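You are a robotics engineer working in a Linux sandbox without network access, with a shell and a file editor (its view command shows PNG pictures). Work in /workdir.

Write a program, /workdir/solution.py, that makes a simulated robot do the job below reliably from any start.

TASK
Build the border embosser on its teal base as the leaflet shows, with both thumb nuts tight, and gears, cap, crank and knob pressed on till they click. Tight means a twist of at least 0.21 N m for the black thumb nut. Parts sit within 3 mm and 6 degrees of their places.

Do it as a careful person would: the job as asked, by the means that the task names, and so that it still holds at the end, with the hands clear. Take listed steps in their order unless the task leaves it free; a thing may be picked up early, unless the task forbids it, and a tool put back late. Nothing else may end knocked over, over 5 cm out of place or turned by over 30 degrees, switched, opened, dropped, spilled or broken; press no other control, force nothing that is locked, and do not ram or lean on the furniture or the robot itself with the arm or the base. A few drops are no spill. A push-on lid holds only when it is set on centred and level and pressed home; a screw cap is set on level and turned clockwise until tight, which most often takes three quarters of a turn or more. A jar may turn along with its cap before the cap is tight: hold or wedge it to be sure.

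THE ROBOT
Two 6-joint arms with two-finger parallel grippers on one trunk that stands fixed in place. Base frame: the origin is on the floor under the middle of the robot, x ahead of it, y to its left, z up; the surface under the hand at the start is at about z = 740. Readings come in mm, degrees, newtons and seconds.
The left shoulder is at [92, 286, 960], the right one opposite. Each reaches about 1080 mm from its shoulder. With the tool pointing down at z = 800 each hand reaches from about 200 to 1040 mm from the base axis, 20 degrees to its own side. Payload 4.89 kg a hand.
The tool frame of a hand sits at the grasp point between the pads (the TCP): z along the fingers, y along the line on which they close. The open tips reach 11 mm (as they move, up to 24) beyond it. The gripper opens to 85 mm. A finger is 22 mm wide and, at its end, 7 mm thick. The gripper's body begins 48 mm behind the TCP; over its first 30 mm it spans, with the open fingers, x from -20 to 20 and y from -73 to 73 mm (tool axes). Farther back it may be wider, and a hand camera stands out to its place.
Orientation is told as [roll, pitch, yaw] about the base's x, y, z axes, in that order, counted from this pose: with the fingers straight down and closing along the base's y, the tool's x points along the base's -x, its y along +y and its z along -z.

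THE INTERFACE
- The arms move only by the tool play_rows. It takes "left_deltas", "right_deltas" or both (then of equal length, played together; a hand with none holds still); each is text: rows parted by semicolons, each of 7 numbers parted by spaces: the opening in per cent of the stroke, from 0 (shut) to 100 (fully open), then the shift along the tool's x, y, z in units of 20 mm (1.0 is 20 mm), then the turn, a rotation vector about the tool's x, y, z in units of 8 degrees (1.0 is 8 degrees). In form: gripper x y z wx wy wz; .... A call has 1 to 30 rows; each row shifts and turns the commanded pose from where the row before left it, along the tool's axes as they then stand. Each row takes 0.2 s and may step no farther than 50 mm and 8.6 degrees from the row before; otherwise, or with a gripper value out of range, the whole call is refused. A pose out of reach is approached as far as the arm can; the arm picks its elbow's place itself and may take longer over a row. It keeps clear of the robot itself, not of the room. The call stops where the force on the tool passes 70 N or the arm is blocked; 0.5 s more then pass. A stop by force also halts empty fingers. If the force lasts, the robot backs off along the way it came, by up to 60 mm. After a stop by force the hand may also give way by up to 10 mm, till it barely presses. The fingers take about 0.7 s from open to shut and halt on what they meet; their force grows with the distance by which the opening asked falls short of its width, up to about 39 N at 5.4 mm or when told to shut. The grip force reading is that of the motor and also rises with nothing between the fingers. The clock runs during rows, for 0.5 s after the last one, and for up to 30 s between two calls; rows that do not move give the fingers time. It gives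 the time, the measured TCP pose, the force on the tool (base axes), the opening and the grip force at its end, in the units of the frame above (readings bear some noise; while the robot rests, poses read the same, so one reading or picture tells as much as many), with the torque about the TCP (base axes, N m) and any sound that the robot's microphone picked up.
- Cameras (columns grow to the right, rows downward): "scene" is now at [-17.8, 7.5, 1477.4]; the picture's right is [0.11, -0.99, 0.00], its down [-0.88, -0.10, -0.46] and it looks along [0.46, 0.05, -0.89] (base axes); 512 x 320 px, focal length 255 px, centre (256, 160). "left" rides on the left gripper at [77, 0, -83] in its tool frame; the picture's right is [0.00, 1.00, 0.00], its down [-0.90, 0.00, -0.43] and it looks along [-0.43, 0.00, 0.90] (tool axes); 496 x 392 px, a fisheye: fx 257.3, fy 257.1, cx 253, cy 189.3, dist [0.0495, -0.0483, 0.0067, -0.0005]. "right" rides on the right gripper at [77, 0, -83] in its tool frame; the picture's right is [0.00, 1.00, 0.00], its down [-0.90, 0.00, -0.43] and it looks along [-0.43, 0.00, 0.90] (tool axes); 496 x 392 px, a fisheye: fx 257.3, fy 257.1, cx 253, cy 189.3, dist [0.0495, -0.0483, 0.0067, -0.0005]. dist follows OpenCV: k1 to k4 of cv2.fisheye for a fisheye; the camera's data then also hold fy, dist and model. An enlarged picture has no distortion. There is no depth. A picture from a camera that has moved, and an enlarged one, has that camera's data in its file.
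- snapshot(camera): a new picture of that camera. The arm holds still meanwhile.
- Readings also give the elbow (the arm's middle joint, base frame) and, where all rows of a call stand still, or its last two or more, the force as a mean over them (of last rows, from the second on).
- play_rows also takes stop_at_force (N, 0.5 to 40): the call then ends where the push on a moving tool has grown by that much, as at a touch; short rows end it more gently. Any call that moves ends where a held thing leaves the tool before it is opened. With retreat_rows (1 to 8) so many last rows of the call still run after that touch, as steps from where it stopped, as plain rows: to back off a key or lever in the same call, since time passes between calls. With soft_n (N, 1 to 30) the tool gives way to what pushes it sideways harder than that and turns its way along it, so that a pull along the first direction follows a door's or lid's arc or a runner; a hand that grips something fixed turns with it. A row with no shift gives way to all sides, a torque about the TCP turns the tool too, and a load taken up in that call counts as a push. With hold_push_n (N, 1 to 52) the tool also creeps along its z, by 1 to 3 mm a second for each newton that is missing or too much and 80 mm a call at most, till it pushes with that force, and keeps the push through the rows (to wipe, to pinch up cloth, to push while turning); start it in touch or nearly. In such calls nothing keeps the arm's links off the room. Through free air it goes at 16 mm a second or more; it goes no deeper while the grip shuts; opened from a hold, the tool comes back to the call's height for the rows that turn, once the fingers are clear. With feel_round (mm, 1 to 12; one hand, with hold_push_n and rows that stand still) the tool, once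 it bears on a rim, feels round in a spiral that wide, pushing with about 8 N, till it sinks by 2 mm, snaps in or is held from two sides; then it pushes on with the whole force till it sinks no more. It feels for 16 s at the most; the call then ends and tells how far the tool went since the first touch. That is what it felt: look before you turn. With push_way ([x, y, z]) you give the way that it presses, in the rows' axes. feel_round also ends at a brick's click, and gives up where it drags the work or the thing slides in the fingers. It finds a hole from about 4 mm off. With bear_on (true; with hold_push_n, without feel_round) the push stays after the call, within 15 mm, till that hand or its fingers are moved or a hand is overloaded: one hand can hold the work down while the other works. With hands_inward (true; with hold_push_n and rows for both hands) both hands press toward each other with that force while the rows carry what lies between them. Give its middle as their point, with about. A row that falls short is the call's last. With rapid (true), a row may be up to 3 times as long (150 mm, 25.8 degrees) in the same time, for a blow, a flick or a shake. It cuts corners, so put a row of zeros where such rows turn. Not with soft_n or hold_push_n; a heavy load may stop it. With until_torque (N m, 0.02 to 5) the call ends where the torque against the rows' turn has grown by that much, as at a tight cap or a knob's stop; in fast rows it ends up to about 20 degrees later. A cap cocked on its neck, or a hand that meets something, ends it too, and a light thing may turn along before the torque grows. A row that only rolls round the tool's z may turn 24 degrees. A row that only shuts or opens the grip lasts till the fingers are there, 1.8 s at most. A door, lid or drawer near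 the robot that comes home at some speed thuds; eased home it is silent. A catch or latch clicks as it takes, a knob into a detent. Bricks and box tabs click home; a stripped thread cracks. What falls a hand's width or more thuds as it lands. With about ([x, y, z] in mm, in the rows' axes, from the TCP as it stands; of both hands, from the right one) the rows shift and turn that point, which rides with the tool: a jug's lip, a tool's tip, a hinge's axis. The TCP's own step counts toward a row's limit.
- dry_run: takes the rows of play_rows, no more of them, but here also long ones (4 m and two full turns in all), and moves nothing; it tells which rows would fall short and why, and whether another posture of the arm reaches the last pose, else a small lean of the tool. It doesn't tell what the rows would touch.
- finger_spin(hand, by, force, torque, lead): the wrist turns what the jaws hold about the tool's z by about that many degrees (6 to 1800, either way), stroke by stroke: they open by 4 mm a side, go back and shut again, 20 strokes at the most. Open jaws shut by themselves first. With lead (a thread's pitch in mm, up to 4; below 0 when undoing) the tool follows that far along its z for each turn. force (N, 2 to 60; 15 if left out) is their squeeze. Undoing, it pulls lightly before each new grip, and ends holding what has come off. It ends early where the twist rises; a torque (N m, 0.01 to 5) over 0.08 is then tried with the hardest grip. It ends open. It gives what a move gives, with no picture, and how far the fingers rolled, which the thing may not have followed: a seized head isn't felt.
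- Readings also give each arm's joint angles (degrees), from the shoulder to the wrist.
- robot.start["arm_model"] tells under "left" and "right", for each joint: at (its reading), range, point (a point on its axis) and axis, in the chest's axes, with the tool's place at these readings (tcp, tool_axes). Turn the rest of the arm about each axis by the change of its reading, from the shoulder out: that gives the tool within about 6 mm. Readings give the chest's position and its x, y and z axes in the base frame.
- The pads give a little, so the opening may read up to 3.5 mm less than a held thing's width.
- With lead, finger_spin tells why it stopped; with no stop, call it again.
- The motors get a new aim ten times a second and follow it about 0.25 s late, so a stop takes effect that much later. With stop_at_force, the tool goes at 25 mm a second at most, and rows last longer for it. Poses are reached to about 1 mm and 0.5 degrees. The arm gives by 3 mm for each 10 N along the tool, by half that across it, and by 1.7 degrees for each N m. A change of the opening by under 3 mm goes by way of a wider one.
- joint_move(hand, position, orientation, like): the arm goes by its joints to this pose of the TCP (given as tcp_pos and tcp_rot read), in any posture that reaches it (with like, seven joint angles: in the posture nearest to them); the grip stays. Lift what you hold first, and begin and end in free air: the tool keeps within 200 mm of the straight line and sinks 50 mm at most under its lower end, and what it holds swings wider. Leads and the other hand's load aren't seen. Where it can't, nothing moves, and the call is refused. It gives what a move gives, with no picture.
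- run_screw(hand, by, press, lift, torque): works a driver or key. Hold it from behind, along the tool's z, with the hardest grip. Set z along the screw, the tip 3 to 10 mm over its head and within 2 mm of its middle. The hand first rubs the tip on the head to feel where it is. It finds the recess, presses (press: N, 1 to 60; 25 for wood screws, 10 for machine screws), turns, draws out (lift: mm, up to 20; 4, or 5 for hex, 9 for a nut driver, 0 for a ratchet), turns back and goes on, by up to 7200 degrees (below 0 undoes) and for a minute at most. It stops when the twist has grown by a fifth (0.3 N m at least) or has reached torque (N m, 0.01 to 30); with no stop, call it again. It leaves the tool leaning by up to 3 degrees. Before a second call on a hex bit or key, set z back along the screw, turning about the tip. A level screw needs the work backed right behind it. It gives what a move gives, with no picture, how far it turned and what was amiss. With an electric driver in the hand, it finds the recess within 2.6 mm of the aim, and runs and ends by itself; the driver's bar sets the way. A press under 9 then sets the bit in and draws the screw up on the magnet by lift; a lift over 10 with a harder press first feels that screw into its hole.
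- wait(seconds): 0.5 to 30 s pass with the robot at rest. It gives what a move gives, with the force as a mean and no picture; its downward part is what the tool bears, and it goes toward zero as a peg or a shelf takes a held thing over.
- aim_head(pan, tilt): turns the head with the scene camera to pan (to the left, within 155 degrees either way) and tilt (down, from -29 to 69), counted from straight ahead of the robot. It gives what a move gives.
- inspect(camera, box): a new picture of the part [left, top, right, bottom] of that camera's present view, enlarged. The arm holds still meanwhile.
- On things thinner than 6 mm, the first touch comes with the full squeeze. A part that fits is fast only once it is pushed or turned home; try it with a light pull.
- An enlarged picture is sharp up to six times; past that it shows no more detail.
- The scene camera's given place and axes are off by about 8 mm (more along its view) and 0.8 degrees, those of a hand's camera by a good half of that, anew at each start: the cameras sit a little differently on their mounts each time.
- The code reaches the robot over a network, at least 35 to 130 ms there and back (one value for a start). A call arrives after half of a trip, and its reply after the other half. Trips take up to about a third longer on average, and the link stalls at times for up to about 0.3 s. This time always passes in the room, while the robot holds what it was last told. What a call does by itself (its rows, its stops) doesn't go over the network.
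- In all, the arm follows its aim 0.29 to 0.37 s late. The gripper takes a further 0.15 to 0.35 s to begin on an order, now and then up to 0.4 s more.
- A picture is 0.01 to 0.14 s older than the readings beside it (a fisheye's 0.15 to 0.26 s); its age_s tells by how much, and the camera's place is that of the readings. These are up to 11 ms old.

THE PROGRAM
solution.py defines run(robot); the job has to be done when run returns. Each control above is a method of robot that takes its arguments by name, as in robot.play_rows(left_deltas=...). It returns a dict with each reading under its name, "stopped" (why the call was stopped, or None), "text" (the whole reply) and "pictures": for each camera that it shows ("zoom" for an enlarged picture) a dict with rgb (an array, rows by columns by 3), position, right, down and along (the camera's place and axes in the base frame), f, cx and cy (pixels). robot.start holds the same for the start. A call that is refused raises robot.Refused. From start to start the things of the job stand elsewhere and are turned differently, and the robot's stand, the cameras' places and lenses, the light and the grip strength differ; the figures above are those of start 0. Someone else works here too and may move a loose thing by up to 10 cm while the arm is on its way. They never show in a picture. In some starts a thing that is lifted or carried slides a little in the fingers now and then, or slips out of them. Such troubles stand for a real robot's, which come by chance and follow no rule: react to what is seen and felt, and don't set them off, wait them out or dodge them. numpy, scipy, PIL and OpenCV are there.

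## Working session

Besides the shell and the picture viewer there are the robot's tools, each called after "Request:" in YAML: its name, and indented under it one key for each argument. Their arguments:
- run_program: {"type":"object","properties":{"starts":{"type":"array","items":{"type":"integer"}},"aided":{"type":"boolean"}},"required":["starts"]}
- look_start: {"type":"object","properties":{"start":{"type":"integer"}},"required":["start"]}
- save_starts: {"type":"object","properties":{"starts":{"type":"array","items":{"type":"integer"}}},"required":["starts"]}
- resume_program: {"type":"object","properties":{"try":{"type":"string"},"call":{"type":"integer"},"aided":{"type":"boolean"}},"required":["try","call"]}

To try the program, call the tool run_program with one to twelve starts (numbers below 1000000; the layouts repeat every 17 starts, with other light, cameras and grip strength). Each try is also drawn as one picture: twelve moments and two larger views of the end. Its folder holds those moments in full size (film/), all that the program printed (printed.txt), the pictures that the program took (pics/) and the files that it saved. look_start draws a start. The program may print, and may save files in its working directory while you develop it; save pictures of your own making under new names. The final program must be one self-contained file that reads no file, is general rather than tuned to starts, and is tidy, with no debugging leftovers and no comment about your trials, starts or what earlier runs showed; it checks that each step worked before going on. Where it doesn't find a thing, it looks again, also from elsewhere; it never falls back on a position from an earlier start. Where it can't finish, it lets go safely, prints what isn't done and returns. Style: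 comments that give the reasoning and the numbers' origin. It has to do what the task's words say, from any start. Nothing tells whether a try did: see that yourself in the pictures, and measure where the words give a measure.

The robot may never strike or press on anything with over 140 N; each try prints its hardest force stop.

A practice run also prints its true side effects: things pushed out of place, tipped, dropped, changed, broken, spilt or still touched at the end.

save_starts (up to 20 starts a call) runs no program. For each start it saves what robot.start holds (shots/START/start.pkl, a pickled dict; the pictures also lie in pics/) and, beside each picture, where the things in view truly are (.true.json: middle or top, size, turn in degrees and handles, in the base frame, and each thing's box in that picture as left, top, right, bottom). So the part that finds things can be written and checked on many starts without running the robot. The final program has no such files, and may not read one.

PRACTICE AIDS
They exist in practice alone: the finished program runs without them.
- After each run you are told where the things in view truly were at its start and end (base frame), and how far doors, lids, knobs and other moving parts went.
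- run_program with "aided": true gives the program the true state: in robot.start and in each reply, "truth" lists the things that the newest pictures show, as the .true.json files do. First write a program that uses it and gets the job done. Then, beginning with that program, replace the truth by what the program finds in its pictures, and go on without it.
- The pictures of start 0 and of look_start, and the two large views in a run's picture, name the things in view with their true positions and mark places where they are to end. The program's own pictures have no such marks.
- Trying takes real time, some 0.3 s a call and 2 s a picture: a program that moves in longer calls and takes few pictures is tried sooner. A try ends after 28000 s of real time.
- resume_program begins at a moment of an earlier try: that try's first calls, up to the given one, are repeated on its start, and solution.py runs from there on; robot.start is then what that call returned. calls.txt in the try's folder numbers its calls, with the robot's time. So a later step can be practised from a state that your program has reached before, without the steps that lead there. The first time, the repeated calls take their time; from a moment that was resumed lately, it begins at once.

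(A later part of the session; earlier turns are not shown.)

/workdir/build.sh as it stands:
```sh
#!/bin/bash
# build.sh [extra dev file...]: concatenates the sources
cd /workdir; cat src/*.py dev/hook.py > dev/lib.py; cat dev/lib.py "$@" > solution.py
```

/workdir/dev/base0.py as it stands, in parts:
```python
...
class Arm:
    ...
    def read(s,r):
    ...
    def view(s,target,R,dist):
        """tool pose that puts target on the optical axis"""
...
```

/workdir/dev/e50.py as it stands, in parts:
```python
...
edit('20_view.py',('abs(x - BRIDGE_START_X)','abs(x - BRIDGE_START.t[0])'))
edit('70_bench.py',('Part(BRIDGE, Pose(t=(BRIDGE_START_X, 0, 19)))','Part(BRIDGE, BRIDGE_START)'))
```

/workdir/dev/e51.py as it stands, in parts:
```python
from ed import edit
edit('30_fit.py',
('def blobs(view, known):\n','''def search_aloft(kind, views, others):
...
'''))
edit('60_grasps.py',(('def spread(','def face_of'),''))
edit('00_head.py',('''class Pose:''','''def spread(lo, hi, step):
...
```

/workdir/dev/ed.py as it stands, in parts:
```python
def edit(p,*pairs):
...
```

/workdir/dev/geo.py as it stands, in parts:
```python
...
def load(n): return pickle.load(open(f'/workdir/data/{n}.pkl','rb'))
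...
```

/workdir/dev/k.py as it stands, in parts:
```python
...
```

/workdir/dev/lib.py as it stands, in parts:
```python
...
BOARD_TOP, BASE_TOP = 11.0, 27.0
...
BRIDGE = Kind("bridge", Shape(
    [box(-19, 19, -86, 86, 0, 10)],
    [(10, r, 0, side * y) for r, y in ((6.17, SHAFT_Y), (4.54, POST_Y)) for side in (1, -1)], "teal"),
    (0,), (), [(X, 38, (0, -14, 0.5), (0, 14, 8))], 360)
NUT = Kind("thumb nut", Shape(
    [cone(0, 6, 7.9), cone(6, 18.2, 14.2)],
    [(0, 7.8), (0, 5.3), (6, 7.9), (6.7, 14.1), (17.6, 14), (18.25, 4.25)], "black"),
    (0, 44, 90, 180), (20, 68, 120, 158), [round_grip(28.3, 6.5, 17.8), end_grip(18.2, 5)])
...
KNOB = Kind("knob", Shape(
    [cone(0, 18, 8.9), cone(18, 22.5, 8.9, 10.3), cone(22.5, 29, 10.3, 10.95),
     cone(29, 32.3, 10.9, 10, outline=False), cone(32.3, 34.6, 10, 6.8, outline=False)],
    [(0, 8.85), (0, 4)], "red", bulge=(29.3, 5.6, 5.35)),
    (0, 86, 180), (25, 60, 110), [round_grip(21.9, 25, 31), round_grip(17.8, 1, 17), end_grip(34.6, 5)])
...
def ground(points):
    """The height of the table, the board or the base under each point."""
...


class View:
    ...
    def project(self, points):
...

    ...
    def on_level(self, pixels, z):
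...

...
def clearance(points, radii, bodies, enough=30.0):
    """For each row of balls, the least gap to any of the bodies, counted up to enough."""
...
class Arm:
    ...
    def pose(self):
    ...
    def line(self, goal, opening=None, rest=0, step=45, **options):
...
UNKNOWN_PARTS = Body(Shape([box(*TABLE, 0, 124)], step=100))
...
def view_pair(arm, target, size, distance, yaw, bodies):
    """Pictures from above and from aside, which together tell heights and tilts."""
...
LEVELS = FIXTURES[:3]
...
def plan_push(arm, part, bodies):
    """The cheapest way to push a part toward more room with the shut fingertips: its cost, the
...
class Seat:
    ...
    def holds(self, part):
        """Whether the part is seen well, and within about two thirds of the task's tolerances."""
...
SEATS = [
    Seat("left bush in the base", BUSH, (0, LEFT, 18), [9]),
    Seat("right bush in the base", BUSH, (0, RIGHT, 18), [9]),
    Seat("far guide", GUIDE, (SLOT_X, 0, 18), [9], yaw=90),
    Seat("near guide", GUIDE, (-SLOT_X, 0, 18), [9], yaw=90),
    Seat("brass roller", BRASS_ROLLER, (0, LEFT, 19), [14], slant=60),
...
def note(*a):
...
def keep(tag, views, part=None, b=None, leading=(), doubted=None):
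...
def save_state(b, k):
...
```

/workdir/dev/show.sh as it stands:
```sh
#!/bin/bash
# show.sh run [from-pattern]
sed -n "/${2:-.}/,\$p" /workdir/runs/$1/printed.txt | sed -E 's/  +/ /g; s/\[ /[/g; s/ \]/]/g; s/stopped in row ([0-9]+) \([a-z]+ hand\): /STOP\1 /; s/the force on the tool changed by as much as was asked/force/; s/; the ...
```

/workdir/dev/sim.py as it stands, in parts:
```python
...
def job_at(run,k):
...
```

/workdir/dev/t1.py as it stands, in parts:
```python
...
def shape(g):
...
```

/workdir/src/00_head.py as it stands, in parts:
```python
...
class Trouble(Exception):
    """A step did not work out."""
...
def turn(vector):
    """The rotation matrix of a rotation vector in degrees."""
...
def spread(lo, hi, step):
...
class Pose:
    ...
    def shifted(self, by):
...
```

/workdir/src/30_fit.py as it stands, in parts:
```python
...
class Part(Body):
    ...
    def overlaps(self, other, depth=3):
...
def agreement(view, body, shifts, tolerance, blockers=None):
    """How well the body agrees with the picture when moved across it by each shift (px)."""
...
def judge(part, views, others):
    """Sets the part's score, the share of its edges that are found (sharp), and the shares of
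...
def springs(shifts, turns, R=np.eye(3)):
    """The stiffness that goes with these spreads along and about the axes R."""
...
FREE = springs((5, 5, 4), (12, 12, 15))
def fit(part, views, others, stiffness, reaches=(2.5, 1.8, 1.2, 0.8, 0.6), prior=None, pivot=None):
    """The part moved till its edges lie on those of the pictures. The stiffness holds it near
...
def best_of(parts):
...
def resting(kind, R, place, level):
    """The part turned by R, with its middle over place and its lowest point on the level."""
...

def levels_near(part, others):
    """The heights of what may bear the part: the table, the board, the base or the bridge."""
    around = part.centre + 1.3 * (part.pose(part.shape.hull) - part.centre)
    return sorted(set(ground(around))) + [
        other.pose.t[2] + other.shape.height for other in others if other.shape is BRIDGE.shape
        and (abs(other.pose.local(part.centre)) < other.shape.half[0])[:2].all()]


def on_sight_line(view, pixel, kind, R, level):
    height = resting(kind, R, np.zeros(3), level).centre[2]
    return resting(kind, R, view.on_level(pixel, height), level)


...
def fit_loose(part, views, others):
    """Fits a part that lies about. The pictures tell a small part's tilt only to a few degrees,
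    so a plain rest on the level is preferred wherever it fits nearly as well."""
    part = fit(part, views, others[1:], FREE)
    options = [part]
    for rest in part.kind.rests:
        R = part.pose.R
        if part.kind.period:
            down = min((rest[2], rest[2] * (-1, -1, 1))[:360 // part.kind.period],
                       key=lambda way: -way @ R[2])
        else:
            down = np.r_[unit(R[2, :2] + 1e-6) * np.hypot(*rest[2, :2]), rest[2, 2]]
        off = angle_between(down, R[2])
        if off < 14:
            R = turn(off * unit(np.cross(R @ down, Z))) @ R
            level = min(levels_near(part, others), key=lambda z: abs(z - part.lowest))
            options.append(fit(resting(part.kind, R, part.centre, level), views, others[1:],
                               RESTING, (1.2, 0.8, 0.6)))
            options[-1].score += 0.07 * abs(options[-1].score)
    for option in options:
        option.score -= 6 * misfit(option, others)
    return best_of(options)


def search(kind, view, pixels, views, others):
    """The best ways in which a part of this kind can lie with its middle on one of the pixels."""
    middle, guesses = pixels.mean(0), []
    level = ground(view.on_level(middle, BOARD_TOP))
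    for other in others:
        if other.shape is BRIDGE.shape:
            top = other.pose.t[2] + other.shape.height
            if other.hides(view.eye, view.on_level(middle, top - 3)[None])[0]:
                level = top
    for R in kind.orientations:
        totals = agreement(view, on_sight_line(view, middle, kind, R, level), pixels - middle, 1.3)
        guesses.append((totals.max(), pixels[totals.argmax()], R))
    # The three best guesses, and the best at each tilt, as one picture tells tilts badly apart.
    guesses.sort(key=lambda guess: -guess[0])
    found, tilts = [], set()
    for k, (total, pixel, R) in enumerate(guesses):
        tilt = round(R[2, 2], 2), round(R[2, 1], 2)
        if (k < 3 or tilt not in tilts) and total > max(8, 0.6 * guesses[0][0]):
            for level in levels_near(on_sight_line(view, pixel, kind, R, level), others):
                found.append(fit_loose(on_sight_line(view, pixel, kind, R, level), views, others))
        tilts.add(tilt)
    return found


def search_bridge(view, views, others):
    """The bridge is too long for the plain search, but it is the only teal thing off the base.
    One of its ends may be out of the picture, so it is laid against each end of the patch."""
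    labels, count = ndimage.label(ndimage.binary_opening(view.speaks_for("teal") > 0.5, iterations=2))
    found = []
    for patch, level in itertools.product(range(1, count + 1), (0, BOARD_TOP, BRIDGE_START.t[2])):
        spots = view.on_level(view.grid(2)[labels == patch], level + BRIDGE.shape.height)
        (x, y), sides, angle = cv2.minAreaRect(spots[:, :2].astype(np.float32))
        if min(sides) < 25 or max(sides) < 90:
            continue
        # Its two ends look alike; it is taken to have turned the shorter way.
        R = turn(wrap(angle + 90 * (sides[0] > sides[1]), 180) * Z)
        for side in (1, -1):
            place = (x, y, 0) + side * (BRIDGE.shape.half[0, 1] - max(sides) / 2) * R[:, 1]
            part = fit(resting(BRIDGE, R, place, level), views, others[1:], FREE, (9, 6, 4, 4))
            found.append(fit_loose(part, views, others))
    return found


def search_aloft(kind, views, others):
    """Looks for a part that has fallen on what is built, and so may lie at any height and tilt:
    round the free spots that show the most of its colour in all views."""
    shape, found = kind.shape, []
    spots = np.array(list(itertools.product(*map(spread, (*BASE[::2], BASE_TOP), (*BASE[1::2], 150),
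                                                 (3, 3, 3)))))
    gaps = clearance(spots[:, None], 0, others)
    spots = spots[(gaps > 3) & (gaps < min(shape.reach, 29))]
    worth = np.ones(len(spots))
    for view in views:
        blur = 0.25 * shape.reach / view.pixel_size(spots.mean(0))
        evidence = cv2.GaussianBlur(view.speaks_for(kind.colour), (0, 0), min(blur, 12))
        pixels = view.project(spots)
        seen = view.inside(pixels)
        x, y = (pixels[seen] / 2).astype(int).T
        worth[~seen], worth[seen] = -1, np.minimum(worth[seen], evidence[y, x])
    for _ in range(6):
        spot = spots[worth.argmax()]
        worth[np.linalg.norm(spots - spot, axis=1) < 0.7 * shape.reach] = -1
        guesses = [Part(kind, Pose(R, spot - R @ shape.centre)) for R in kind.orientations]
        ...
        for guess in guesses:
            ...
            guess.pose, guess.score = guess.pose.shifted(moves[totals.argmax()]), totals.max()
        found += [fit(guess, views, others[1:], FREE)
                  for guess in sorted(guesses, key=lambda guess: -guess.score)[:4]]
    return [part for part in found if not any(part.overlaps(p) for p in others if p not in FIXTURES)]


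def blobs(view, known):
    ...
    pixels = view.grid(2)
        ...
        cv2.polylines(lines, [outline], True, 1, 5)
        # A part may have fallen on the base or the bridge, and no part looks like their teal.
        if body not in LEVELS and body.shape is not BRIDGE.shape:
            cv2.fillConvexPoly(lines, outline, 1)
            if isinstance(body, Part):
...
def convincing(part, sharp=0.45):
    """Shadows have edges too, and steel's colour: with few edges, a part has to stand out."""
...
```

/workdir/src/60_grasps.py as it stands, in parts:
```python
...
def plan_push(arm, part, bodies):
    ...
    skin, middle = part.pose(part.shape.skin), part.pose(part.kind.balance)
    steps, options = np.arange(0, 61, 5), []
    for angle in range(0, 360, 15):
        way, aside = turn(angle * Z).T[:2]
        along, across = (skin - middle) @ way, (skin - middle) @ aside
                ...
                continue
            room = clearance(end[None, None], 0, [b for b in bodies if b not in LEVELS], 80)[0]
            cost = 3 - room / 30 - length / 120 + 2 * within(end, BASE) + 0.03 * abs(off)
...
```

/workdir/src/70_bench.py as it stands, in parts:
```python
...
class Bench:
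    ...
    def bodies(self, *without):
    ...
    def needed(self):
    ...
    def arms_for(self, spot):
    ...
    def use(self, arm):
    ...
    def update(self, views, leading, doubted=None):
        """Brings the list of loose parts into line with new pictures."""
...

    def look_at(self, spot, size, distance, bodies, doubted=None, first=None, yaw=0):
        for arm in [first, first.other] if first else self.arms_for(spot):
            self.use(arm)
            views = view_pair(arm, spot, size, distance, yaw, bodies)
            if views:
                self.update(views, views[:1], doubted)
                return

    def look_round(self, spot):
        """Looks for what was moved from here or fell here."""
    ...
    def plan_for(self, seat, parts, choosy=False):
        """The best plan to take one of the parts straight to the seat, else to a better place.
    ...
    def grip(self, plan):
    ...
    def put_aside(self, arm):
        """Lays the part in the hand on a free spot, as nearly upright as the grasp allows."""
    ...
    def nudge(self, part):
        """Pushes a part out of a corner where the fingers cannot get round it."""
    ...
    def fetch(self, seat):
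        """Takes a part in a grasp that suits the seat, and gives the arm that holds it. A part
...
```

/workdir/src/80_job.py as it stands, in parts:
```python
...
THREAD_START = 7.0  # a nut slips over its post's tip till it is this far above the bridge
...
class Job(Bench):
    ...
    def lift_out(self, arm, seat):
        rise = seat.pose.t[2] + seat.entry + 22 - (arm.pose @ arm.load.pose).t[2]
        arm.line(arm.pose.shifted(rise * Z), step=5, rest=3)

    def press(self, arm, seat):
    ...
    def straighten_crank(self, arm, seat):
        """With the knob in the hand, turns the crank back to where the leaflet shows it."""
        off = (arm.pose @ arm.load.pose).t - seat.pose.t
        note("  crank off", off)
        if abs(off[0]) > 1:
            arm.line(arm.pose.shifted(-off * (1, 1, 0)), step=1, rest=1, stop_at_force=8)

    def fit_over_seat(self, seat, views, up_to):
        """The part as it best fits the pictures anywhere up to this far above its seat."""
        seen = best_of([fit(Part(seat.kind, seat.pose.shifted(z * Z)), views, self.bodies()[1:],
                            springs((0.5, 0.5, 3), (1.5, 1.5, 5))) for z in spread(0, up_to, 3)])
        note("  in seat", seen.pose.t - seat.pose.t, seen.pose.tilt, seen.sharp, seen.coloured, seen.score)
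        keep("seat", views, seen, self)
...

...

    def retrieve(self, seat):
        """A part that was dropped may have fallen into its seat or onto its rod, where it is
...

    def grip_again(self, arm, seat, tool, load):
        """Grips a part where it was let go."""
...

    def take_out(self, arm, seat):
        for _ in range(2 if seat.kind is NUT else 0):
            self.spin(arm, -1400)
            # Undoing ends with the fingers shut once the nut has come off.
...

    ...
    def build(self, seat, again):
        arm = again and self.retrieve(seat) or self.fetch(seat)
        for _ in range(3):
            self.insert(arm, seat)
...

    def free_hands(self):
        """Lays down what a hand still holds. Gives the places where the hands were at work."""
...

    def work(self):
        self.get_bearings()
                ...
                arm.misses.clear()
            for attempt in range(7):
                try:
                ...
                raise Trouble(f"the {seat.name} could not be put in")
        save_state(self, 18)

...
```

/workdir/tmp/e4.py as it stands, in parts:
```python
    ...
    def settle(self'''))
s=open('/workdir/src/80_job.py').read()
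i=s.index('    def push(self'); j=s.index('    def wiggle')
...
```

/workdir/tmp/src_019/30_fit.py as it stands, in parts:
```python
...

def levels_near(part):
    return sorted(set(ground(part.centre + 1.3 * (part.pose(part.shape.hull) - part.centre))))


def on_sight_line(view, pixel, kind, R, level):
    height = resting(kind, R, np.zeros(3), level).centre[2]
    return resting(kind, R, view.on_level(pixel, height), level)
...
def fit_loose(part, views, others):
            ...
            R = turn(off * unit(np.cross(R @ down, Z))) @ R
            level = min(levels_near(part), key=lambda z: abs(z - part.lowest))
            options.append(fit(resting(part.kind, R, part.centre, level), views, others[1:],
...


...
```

View /workdir/tmp/s.png

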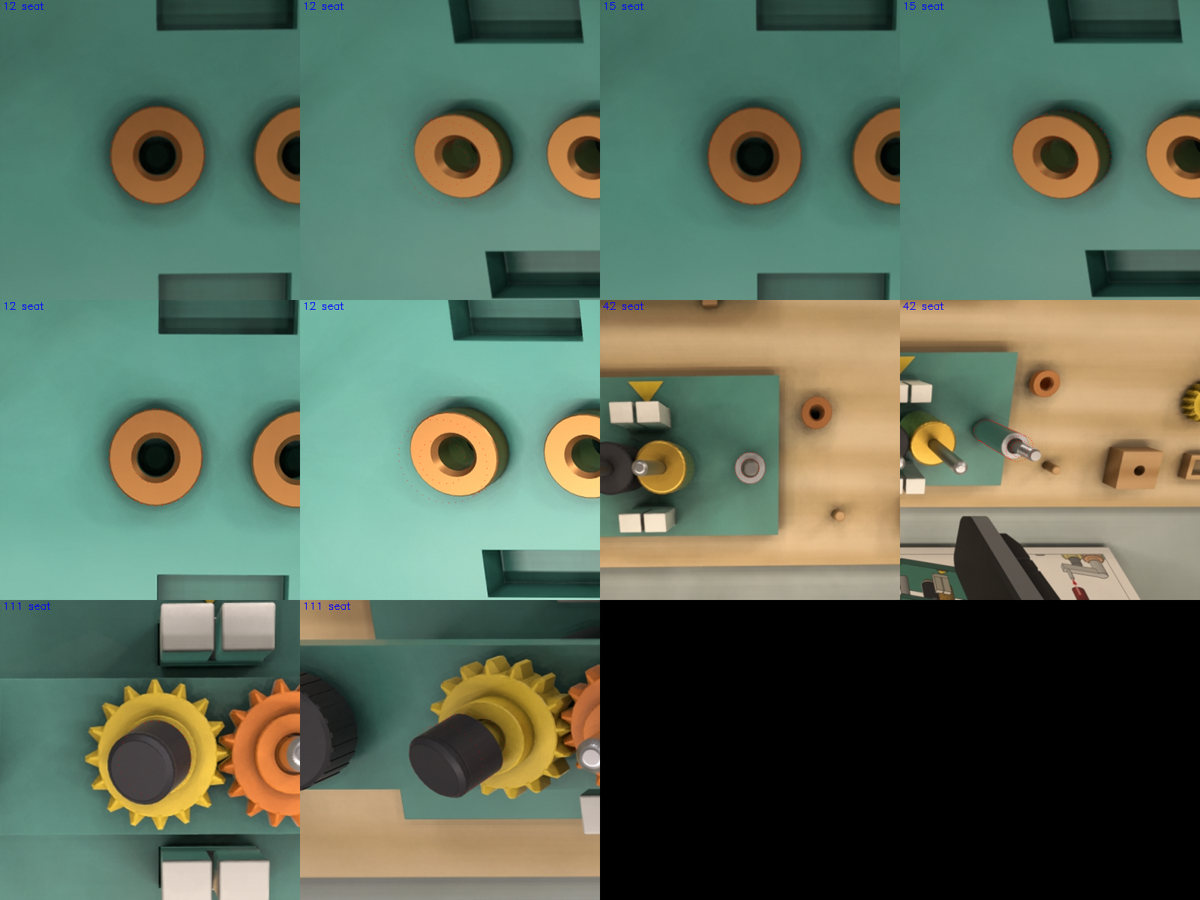

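```bash
cd /workdir/dev; cat > e52.py <<'EOF'
from ed import edit
edit('30_fit.py',
(('def search(kind, view, pixels','def search_bridge'),'''def shortlist(guesses):
    """The three best guesses, and the best at each tilt, as the first match tells tilts badly."""
    guesses, tilts = sorted(guesses, key=lambda guess: -guess.score), set()
    for k, guess in enumerate(guesses):
        tilt = tuple(guess.pose.R[2, 1:].round(2))
        if (k < 3 or tilt not in tilts) and guess.score > max(8, 0.6 * guesses[0].score):
            yield guess
        tilts.add(tilt)


def search(kind, view, pixels, views, others):
    """The best ways in which a part of this kind can lie with its middle on one of the pixels."""
    middle, guesses = pixels.mean(0), []
    level = ground(view.on_level(middle, BOARD_TOP))
    for R in kind.orientations:
        totals = agreement(view, on_sight_line(view, middle, kind, R, level), pixels - middle, 1.3)
        guesses.append(on_sight_line(view, pixels[totals.argmax()], kind, R, level))
        guesses[-1].score = totals.max()
    return [fit_loose(on_sight_line(view, view.project(guess.centre), kind, guess.pose.R, level),
                      views, others) for guess in shortlist(guesses) for level in levels_near(guess)]


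'''),
(('def levels_near(','def on_sight_line'),'''def levels_near(part):
    """The heights of what may bear the part: the table, the board or the base."""
    return sorted(set(ground(part.centre + 1.3 * (part.pose(part.shape.hull) - part.centre))))


'''),
('levels_near(part, others), key','levels_near(part), key'),
('''        found += [fit(guess, views, others[1:], FREE)
                  for guess in sorted(guesses, key=lambda guess: -guess.score)[:4]]
''','''        found += [fit(guess, views, others[1:], FREE) for guess in shortlist(guesses)]
'''),
('''        # A part may have fallen on the base or the bridge, and no part looks like their teal.
        if body not in LEVELS and body.shape is not BRIDGE.shape:
''','''        if body not in LEVELS:
'''))
edit('70_bench.py',
('''        for arm in [first, first.other] if first else self.arms_for(spot):
            self.use(arm)
            views = view_pair(arm, spot, size, distance, yaw, bodies)
            if views:
                self.update(views, views[:1], doubted)
                return
''','''        views = self.views_of(spot, size, distance, bodies, first, yaw)
        self.update(views, views[:1], doubted)
'''),
('''    def look_at(self,''','''    def views_of(self, spot, size, distance, bodies, first=None, yaw=0):
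        """It takes two views to tell heights; if one arm cannot get both, the other helps."""
        views = []
        for arm in [first, first.other] if first else self.arms_for(spot):
            if len(views) < 2:
                self.use(arm)
                views += view_pair(arm, spot, size, distance, yaw, bodies)
        return views

    def look_at(self,'''),
('''        views = self.views_of(spot, size, distance, bodies, first, yaw)
        self.update(views, views[:1], doubted)
''','''        views = self.views_of(spot, size, distance, bodies, first, yaw)
        if views:
            self.update(views, views[:1], doubted)
'''))
edit('80_job.py',
('''        seen = best_of([fit(Part(seat.kind, seat.pose.shifted(z * Z)), views, self.bodies()[1:],
                            springs((0.5, 0.5, 3), (1.5, 1.5, 5))) for z in spread(0, up_to, 3)])
''','''        others, stiffness = self.bodies(*self.loose)[1:], springs((0.5, 0.5, 3), (1.5, 1.5, 5))
        seen = best_of([fit(Part(seat.kind, seat.pose.shifted(z * Z)), views, others, stiffness)
                        for z in spread(0, up_to, 3)])
'''),
(('    def retrieve(self, seat):','    def grip_again'),'''    def find_fallen(self, seat):
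        """A part that was dropped may have fallen into its seat, onto its rod or on top of what
        is built, where loose parts are not looked for. Gives it, if so."""
        kind, top = seat.kind, Part(seat.kind, seat.pose.shifted(seat.entry * Z))
        size = 2 * kind.shape.reach + seat.entry + 30
        views = self.views_of(top.centre - 8 * Z, size, 260, self.bodies() + [top])
        found = [self.fit_over_seat(seat, views, seat.entry)]
        # Nothing can sink below its seat.
        found = [p for p in found if p.pose.t[2] > seat.pose.t[2] - 2.2 and convincing(p, 0.55)]
        missing = sum(p.kind is kind for p in self.loose) < self.needed[kind]
        if missing and kind is not BRIDGE and not any(p.sharp > 0.8 for p in found):
            wide = self.views_of(seat.pose.t * Z + 10 * Z, 220, 330, self.bodies() + [UNKNOWN_PARTS])
            for group in filter(None, (views, wide)):
                found += [judge(p, views + wide, self.bodies()[1:])
                          for p in search_aloft(kind, group, self.bodies())]
            keep("aloft", views + wide, found and best_of(found) or None, self)
            found = [p for p in found if convincing(judge(p, views + wide, self.bodies()[1:]))]
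        note("fallen", [(p.centre, round(p.pose.tilt), round(p.sharp, 2), round(p.score)) for p in sorted(found, key=lambda p: -p.score * p.sharp)[:2]])
        if not found:
            return None
        part = max(found, key=lambda p: p.score * p.sharp)
        self.loose = [p for p in self.loose if not p.overlaps(part)]
        return part

    def retrieve(self, seat, part):
        """Lifts a fallen part off what is built. Gives the arm, if it holds it fit for the seat."""
        self.loose.append(part)
        plan = self.plan_for(seat, [part])
        note("retrieve", plan and (plan.direct, plan.cost))
        if not plan:
            return self.nudge(part)
        self.grip(plan)
        self.take_out(plan.arm, seat)
        if plan.direct:
            return plan.arm
        self.put_aside(plan.arm)
        return None

'''),
('''        for _ in range(2 if seat.kind is NUT else 0):
''','''        off = (arm.pose @ arm.load.pose).t - seat.pose.t
        threaded = seat.kind is NUT and np.linalg.norm(off[:2]) < 4 and off[2] < THREAD_START + 2
        for _ in range(2 if threaded else 0):
'''),
('''        arm = again and self.retrieve(seat) or self.fetch(seat)
''','''        fallen = again and self.find_fallen(seat)
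        if fallen and seat.holds(fallen) and not seat.top and seat.kind is not NUT:
            return
        arm = fallen and self.retrieve(seat, fallen) or self.fetch(seat)
'''),
('''        arm.line(arm.pose.shifted(rise * Z), step=5, rest=3)
''','''        arm.line(arm.pose.shifted(max(rise, 10) * Z), step=5, rest=3)
'''),
(('''            for attempt in range(7):''','''        save_state(self, 18)'''),'''            self.see_through(seat)
            self.built[seat] = Part(seat.kind, seat.pose)
'''),
('''    def work(self):''','''    def see_through(self, seat):
        """Tries a step till it works. A part that two full searches have not found is gone."""
        searches = 0
        for attempt in range(7):
            try:
                for spot in self.free_hands() if attempt else []:
                    self.look_round(spot)
                return self.build(seat, attempt > 0)
            except Trouble as trouble:
                print(f"{seat.name}: {trouble}")
                searches += isinstance(trouble, NotFound)
                if searches == 2:
                    break
        raise Trouble(f"the {seat.name} could not be put in")

    def work(self):'''))
EOF
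python e52.py; cd ..; ./build.sh; cd dev; python t51.py 022_start86,111,15 022_start89,93,11 2>&1 | cut -c1-120; grep -n "k9[12] " ../runs/022_start89/printed.txt | cut -c1-160; grep -n "step" ../runs/022_start89/printed.txt | sed -n 8,13p
```

```text
022_start98 99 seat 2 3.6 old [ -0.27 -15.96 100.95] 0.3 -36
    [12.92 -9.08 96.92] 4 0.94 0.87 0.86 125 True
    [12.99 -9.09 96.91] 4 0.94 0.87 0.86 124 True
    [12.99 -9.09 96.88] 4 0.94 0.87 0.86 124 True
    [13.03 -9.05 96.92] 5 0.93 0.87 0.86 123 True
022_start100 156 seat 2 2.7 old [ -0.61 -16.11 124.43] 0.41 21
    [  3.7  -14.88 122.62] 124 0.52 0.94 0.94 50 False
    [  7.17 -14.17 123.38] 90 0.56 0.88 0.87 39 False
    [  5.21 -15.01 119.46] 7 0.53 0.92 0.9 41 False
    [  7.2  -14.16 123.5 ] 90 0.56 0.87 0.86 38 False
022_start98 25 seat 2 6.8 old [32.61 -0.72 36.24] 0.56 100
    [32.68  7.39 43.28] 76 0.67 0.92 0.83 190 True
    [32.72 13.04 44.19] 82 0.64 0.93 0.79 181 True
    [32.69 11.51 43.11] 98 0.54 0.94 0.81 151 False
    [32.57 12.13 39.81] 179 0.58 0.97 0.85 126 False
022_start86 111 seat 2 2.5 old [ -0.18 -15.89 124.4 ] 0.7 59
    [  0.47 -16.85 121.73] 72 0.77 0.99 0.97 63 True
    [  0.47 -16.85 121.73] 72 0.77 0.99 0.97 63 True
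    [  0.47 -16.85 121.73] 72 0.77 0.99 0.97 63 True
    [  0.47 -16.85 121.73] 72 0.77 0.99 0.97 63 True
022_start89 93 seat 2 2.6 old [  0.15 -14.36 121.42] 0.72 97
202: 1162 k91 CHAOS drop right bush in the bridge [-0.03  0.4  64.6 ]
204: 1166 k91 look round [ -0.24 -15.41 180.34]
205: 1183 k92   in seat [ 0.12  1.37 33.93] 2.06 0.72 0.92 97.35
110:  716 k48 === step 7 right spacer after call 274
132:  820 k58 === step 8 bridge after call 323
153:  904 k66 === step 9 left bush in the bridge after call 360
180: 1046 k79 === step 10 right bush in the bridge after call 418
231: 1292 k105 === step 11 left thumb nut after call 548
246: 1555 k110 === step 12 right thumb nut after call 575
```

```bash
cd /workdir/dev; cat > e53.py <<'EOF'
from ed import edit
edit('60_grasps.py',
('''    steps, options = np.arange(0, 61, 5), []
''','''    steps, options = np.arange(0, 61, 5), []
    walls = [b for b in bodies if b not in LEVELS or b.shape.height > part.lowest + 3]
'''),
('''clearance(end[None, None], 0, [b for b in bodies if b not in LEVELS], 80)[0]''','''clearance(end[None, None], 0, walls, 80)[0]'''))
edit('80_job.py',
('''                found += [judge(p, views + wide, self.bodies()[1:])
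                          for p in search_aloft(kind, group, self.bodies())]
''','''                found += search_aloft(kind, group, self.bodies())
'''))
EOF
python e53.py; cd ..; ./build.sh; cat dev/t45.py; grep -n "nudge\|examined knob" runs/022_start89/printed.txt | cut -c1-170 | head -12
```

```text
"""random drops near the seats: graspable, pushable or stuck?"""
from sim import *
rng=np.random.default_rng(int(sys.argv[1])); C=Counter()
for n in range(int(sys.argv[2])):
    k=int(rng.choice([k for k in range(18) if k!=8])); b=job_at(rng.choice(['019_start53','019_start57','019_start59','019_start68']),k); s=SEATS[k]
    b.loose.remove([p for p in b.loose if p.kind is s.kind][0])
    while True:
        at=s.pose.t+np.r_[rng.normal(0,55,2),0]; R=turn(rng.uniform(0,360)*Z)@s.kind.rests[rng.integers(len(s.kind.rests))]
        p=resting(s.kind,R,at,ground(at))
        if clearance(p.pose(p.shape.skin)[None],0,b.bodies())[0]>-.3 and not any(p.overlaps(q) for q in b.built.values()) and at[0]<115: break
    b.loose.append(p); t0=time.process_time()
    if b.plan_for(s,[p]): r='grasp'
    else:
        near=b.neighbours(p); without=b.bodies(p,*near)
        if near and any(plan_move(a,p,grasps(p.kind),rest_poses(p.kind,rest,free_spots(a,p.centre,without)),without) for rest in p.kind.rests for a in b.arms): r='room'
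        else: r='push' if min(plan_push(a,p,b.bodies(p))[0] for a in b.arms)<np.inf else 'STUCK'
        print(r,s.name,p.centre.round(),round(p.pose.tilt),f'{time.process_time()-t0:.0f}s',flush=True)
    C[r]+=1
print(C)
313: 2025 k133 examined knob [-23.52 266.92  28.3 ] 0 [('knob', array([-0.57,  0.32, -0.03]), 0, 0.92, 0.99)]
324: 2110 k141 examined knob [  88.02 -151.66   11.6 ] 87 [('knob', array([ 0.4 ,  0.84, -1.58]), 86, 0.89, 0.97)]
325: 2117 k141 nudge knob [  88.42 -150.82   10.02] [ 0. 66.  0.] [  88.67 -187.88   38.68] 180.0 2.19
326: 2125 k141   nudged [-1.6  66.26 -0.83] [-0.1  0.2 -0.5]
327: 2140 k143 examined knob [ 86.13 -97.97  10.09] 86 [('knob', array([-0.01,  0.39,  0.03]), 86, 0.88, 0.95)]
328: 2145 k143 nudge knob [ 86.12 -97.57  10.12] [ 0. 66.  0.] [  86.26 -134.11   30.88] 180.0 2.14
329: 2157 k143   nudged [-0.62 65.59  0.76] [ 0.2 -0.6 -0.1]
330: 2178 k145 examined knob [ 85.71 -40.1   10.08] 86 [('knob', array([-0.08,  0.25, -0.05]), 86, 0.91, 0.93)]
331: 2182 k145 nudge knob [ 85.63 -39.85  10.03] [ -0. -66.   0.] [85.62 -4.14 38.63] 180.0 2.91
332: 2193 k145   nudged [  1.81 -38.05   5.91] [ 0.4 -1.3 -0.2]
333: 2213 k147 examined knob [ 86.16 -63.13  10.09] 86 [('knob', array([-0.42, -0.17, -0.07]), 86, 0.9, 0.93)]
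334: 2218 k147 nudge knob [ 85.74 -63.3   10.02] [ -0. -66.   0.] [ 85.73 -27.59  38.63] 180.0 2.95
```

```bash
cd /workdir/dev; export OMP_NUM_THREADS=1; cat > t52.py <<'EOF'
from sim import *
b=job_at('022_start89',17); s=SEATS[17]
b.loose=[p for p in b.loose if p.kind is not KNOB]
for x in (85.7,88.4,92):
  for y,yaw in ((-150,90),(-97,90),(-40,90),(-97,-90),(30,-90)):
    p=resting(KNOB,turn(yaw*Z)@KNOB.rests[1],np.array([x,y,0]),0); p.sharp=.9; b.loose=[p]; t=time.time()
    pl=b.plan_for(s,[p])
    if pl: print(x,y,yaw,pl.arm.side,pl.direct,pl.grasp.width,round(pl.cost,1),round(time.time()-t))
    else:
        c=min([plan_push(a,p,b.bodies(p)) for a in b.arms],key=lambda c:c[0]); print(x,y,yaw,'push',round(c[0],1),c[2],round(time.time()-t))
EOF
python t52.py & python t45.py 5 40; wait
```

```text
push left thumb nut [15. 44. 36.] 180 16s
85.7 -150 90 right False 34.6 2.2 4
85.7 -97 90 right False 34.6 2.2 4
85.7 -40 90 left False 34.6 3.5 3
85.7 -97 -90 right False 34.6 2.5 2
85.7 30 -90 right False 34.6 3.5 3
88.4 -150 90 right False 34.6 2.1 3
88.4 -97 90 right False 34.6 2.1 3
88.4 -40 90 push 3.1 [ 0. 66.  0.] 9
88.4 -97 -90 right False 34.6 2.4 2
88.4 30 -90 push 3.1 [ -0. -66.   0.] 9
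92 -150 90 right False 34.6 2.1 3
92 -97 90 right False 34.6 2.1 2
92 -40 90 left False 34.6 3.5 2
92 -97 -90 right False 34.6 2.3 2
92 30 -90 right False 34.6 3.5 2
push left bush in the bridge [ 22. -38.  34.] 0 17s
push orange gear [-14. -44.  45.] 90 9s
STUCK right bush in the bridge [ 25. -31.  36.] 63 9s
STUCK knob [ -9. -51.  44.] 180 31s
Counter({'grasp': 35, 'push': 3, 'STUCK': 2})
```

```bash
cd /workdir; ./build.sh dev/r1.py; python dev/lint.py solution.py | head; python -c "import ast;ast.parse(open('solution.py').read())"; cat dev/sum.sh
```

```text
#!/bin/bash
# sum.sh NNN : the notable lines of every start of a run
F='^ *[0-9]* k[0-9]* \(down\|gate\|hover\|gripped\|===\|plan\|examined\|in hand \[\|seated\|in seat\|pressed [0-9]\|calib\|spun\|sighted\|set down\|felt\|aside\|\[.heard: snap\|survey\|look round\|wiggled\|heard: snap False\|heard: thud\)'
for d in /workdir/runs/$1_*; do b=$(basename $d); echo "#### $b"; /workdir/dev/show.sh $b . ${2:-170} | grep -v "$F" | head -${3:-30}; done
```

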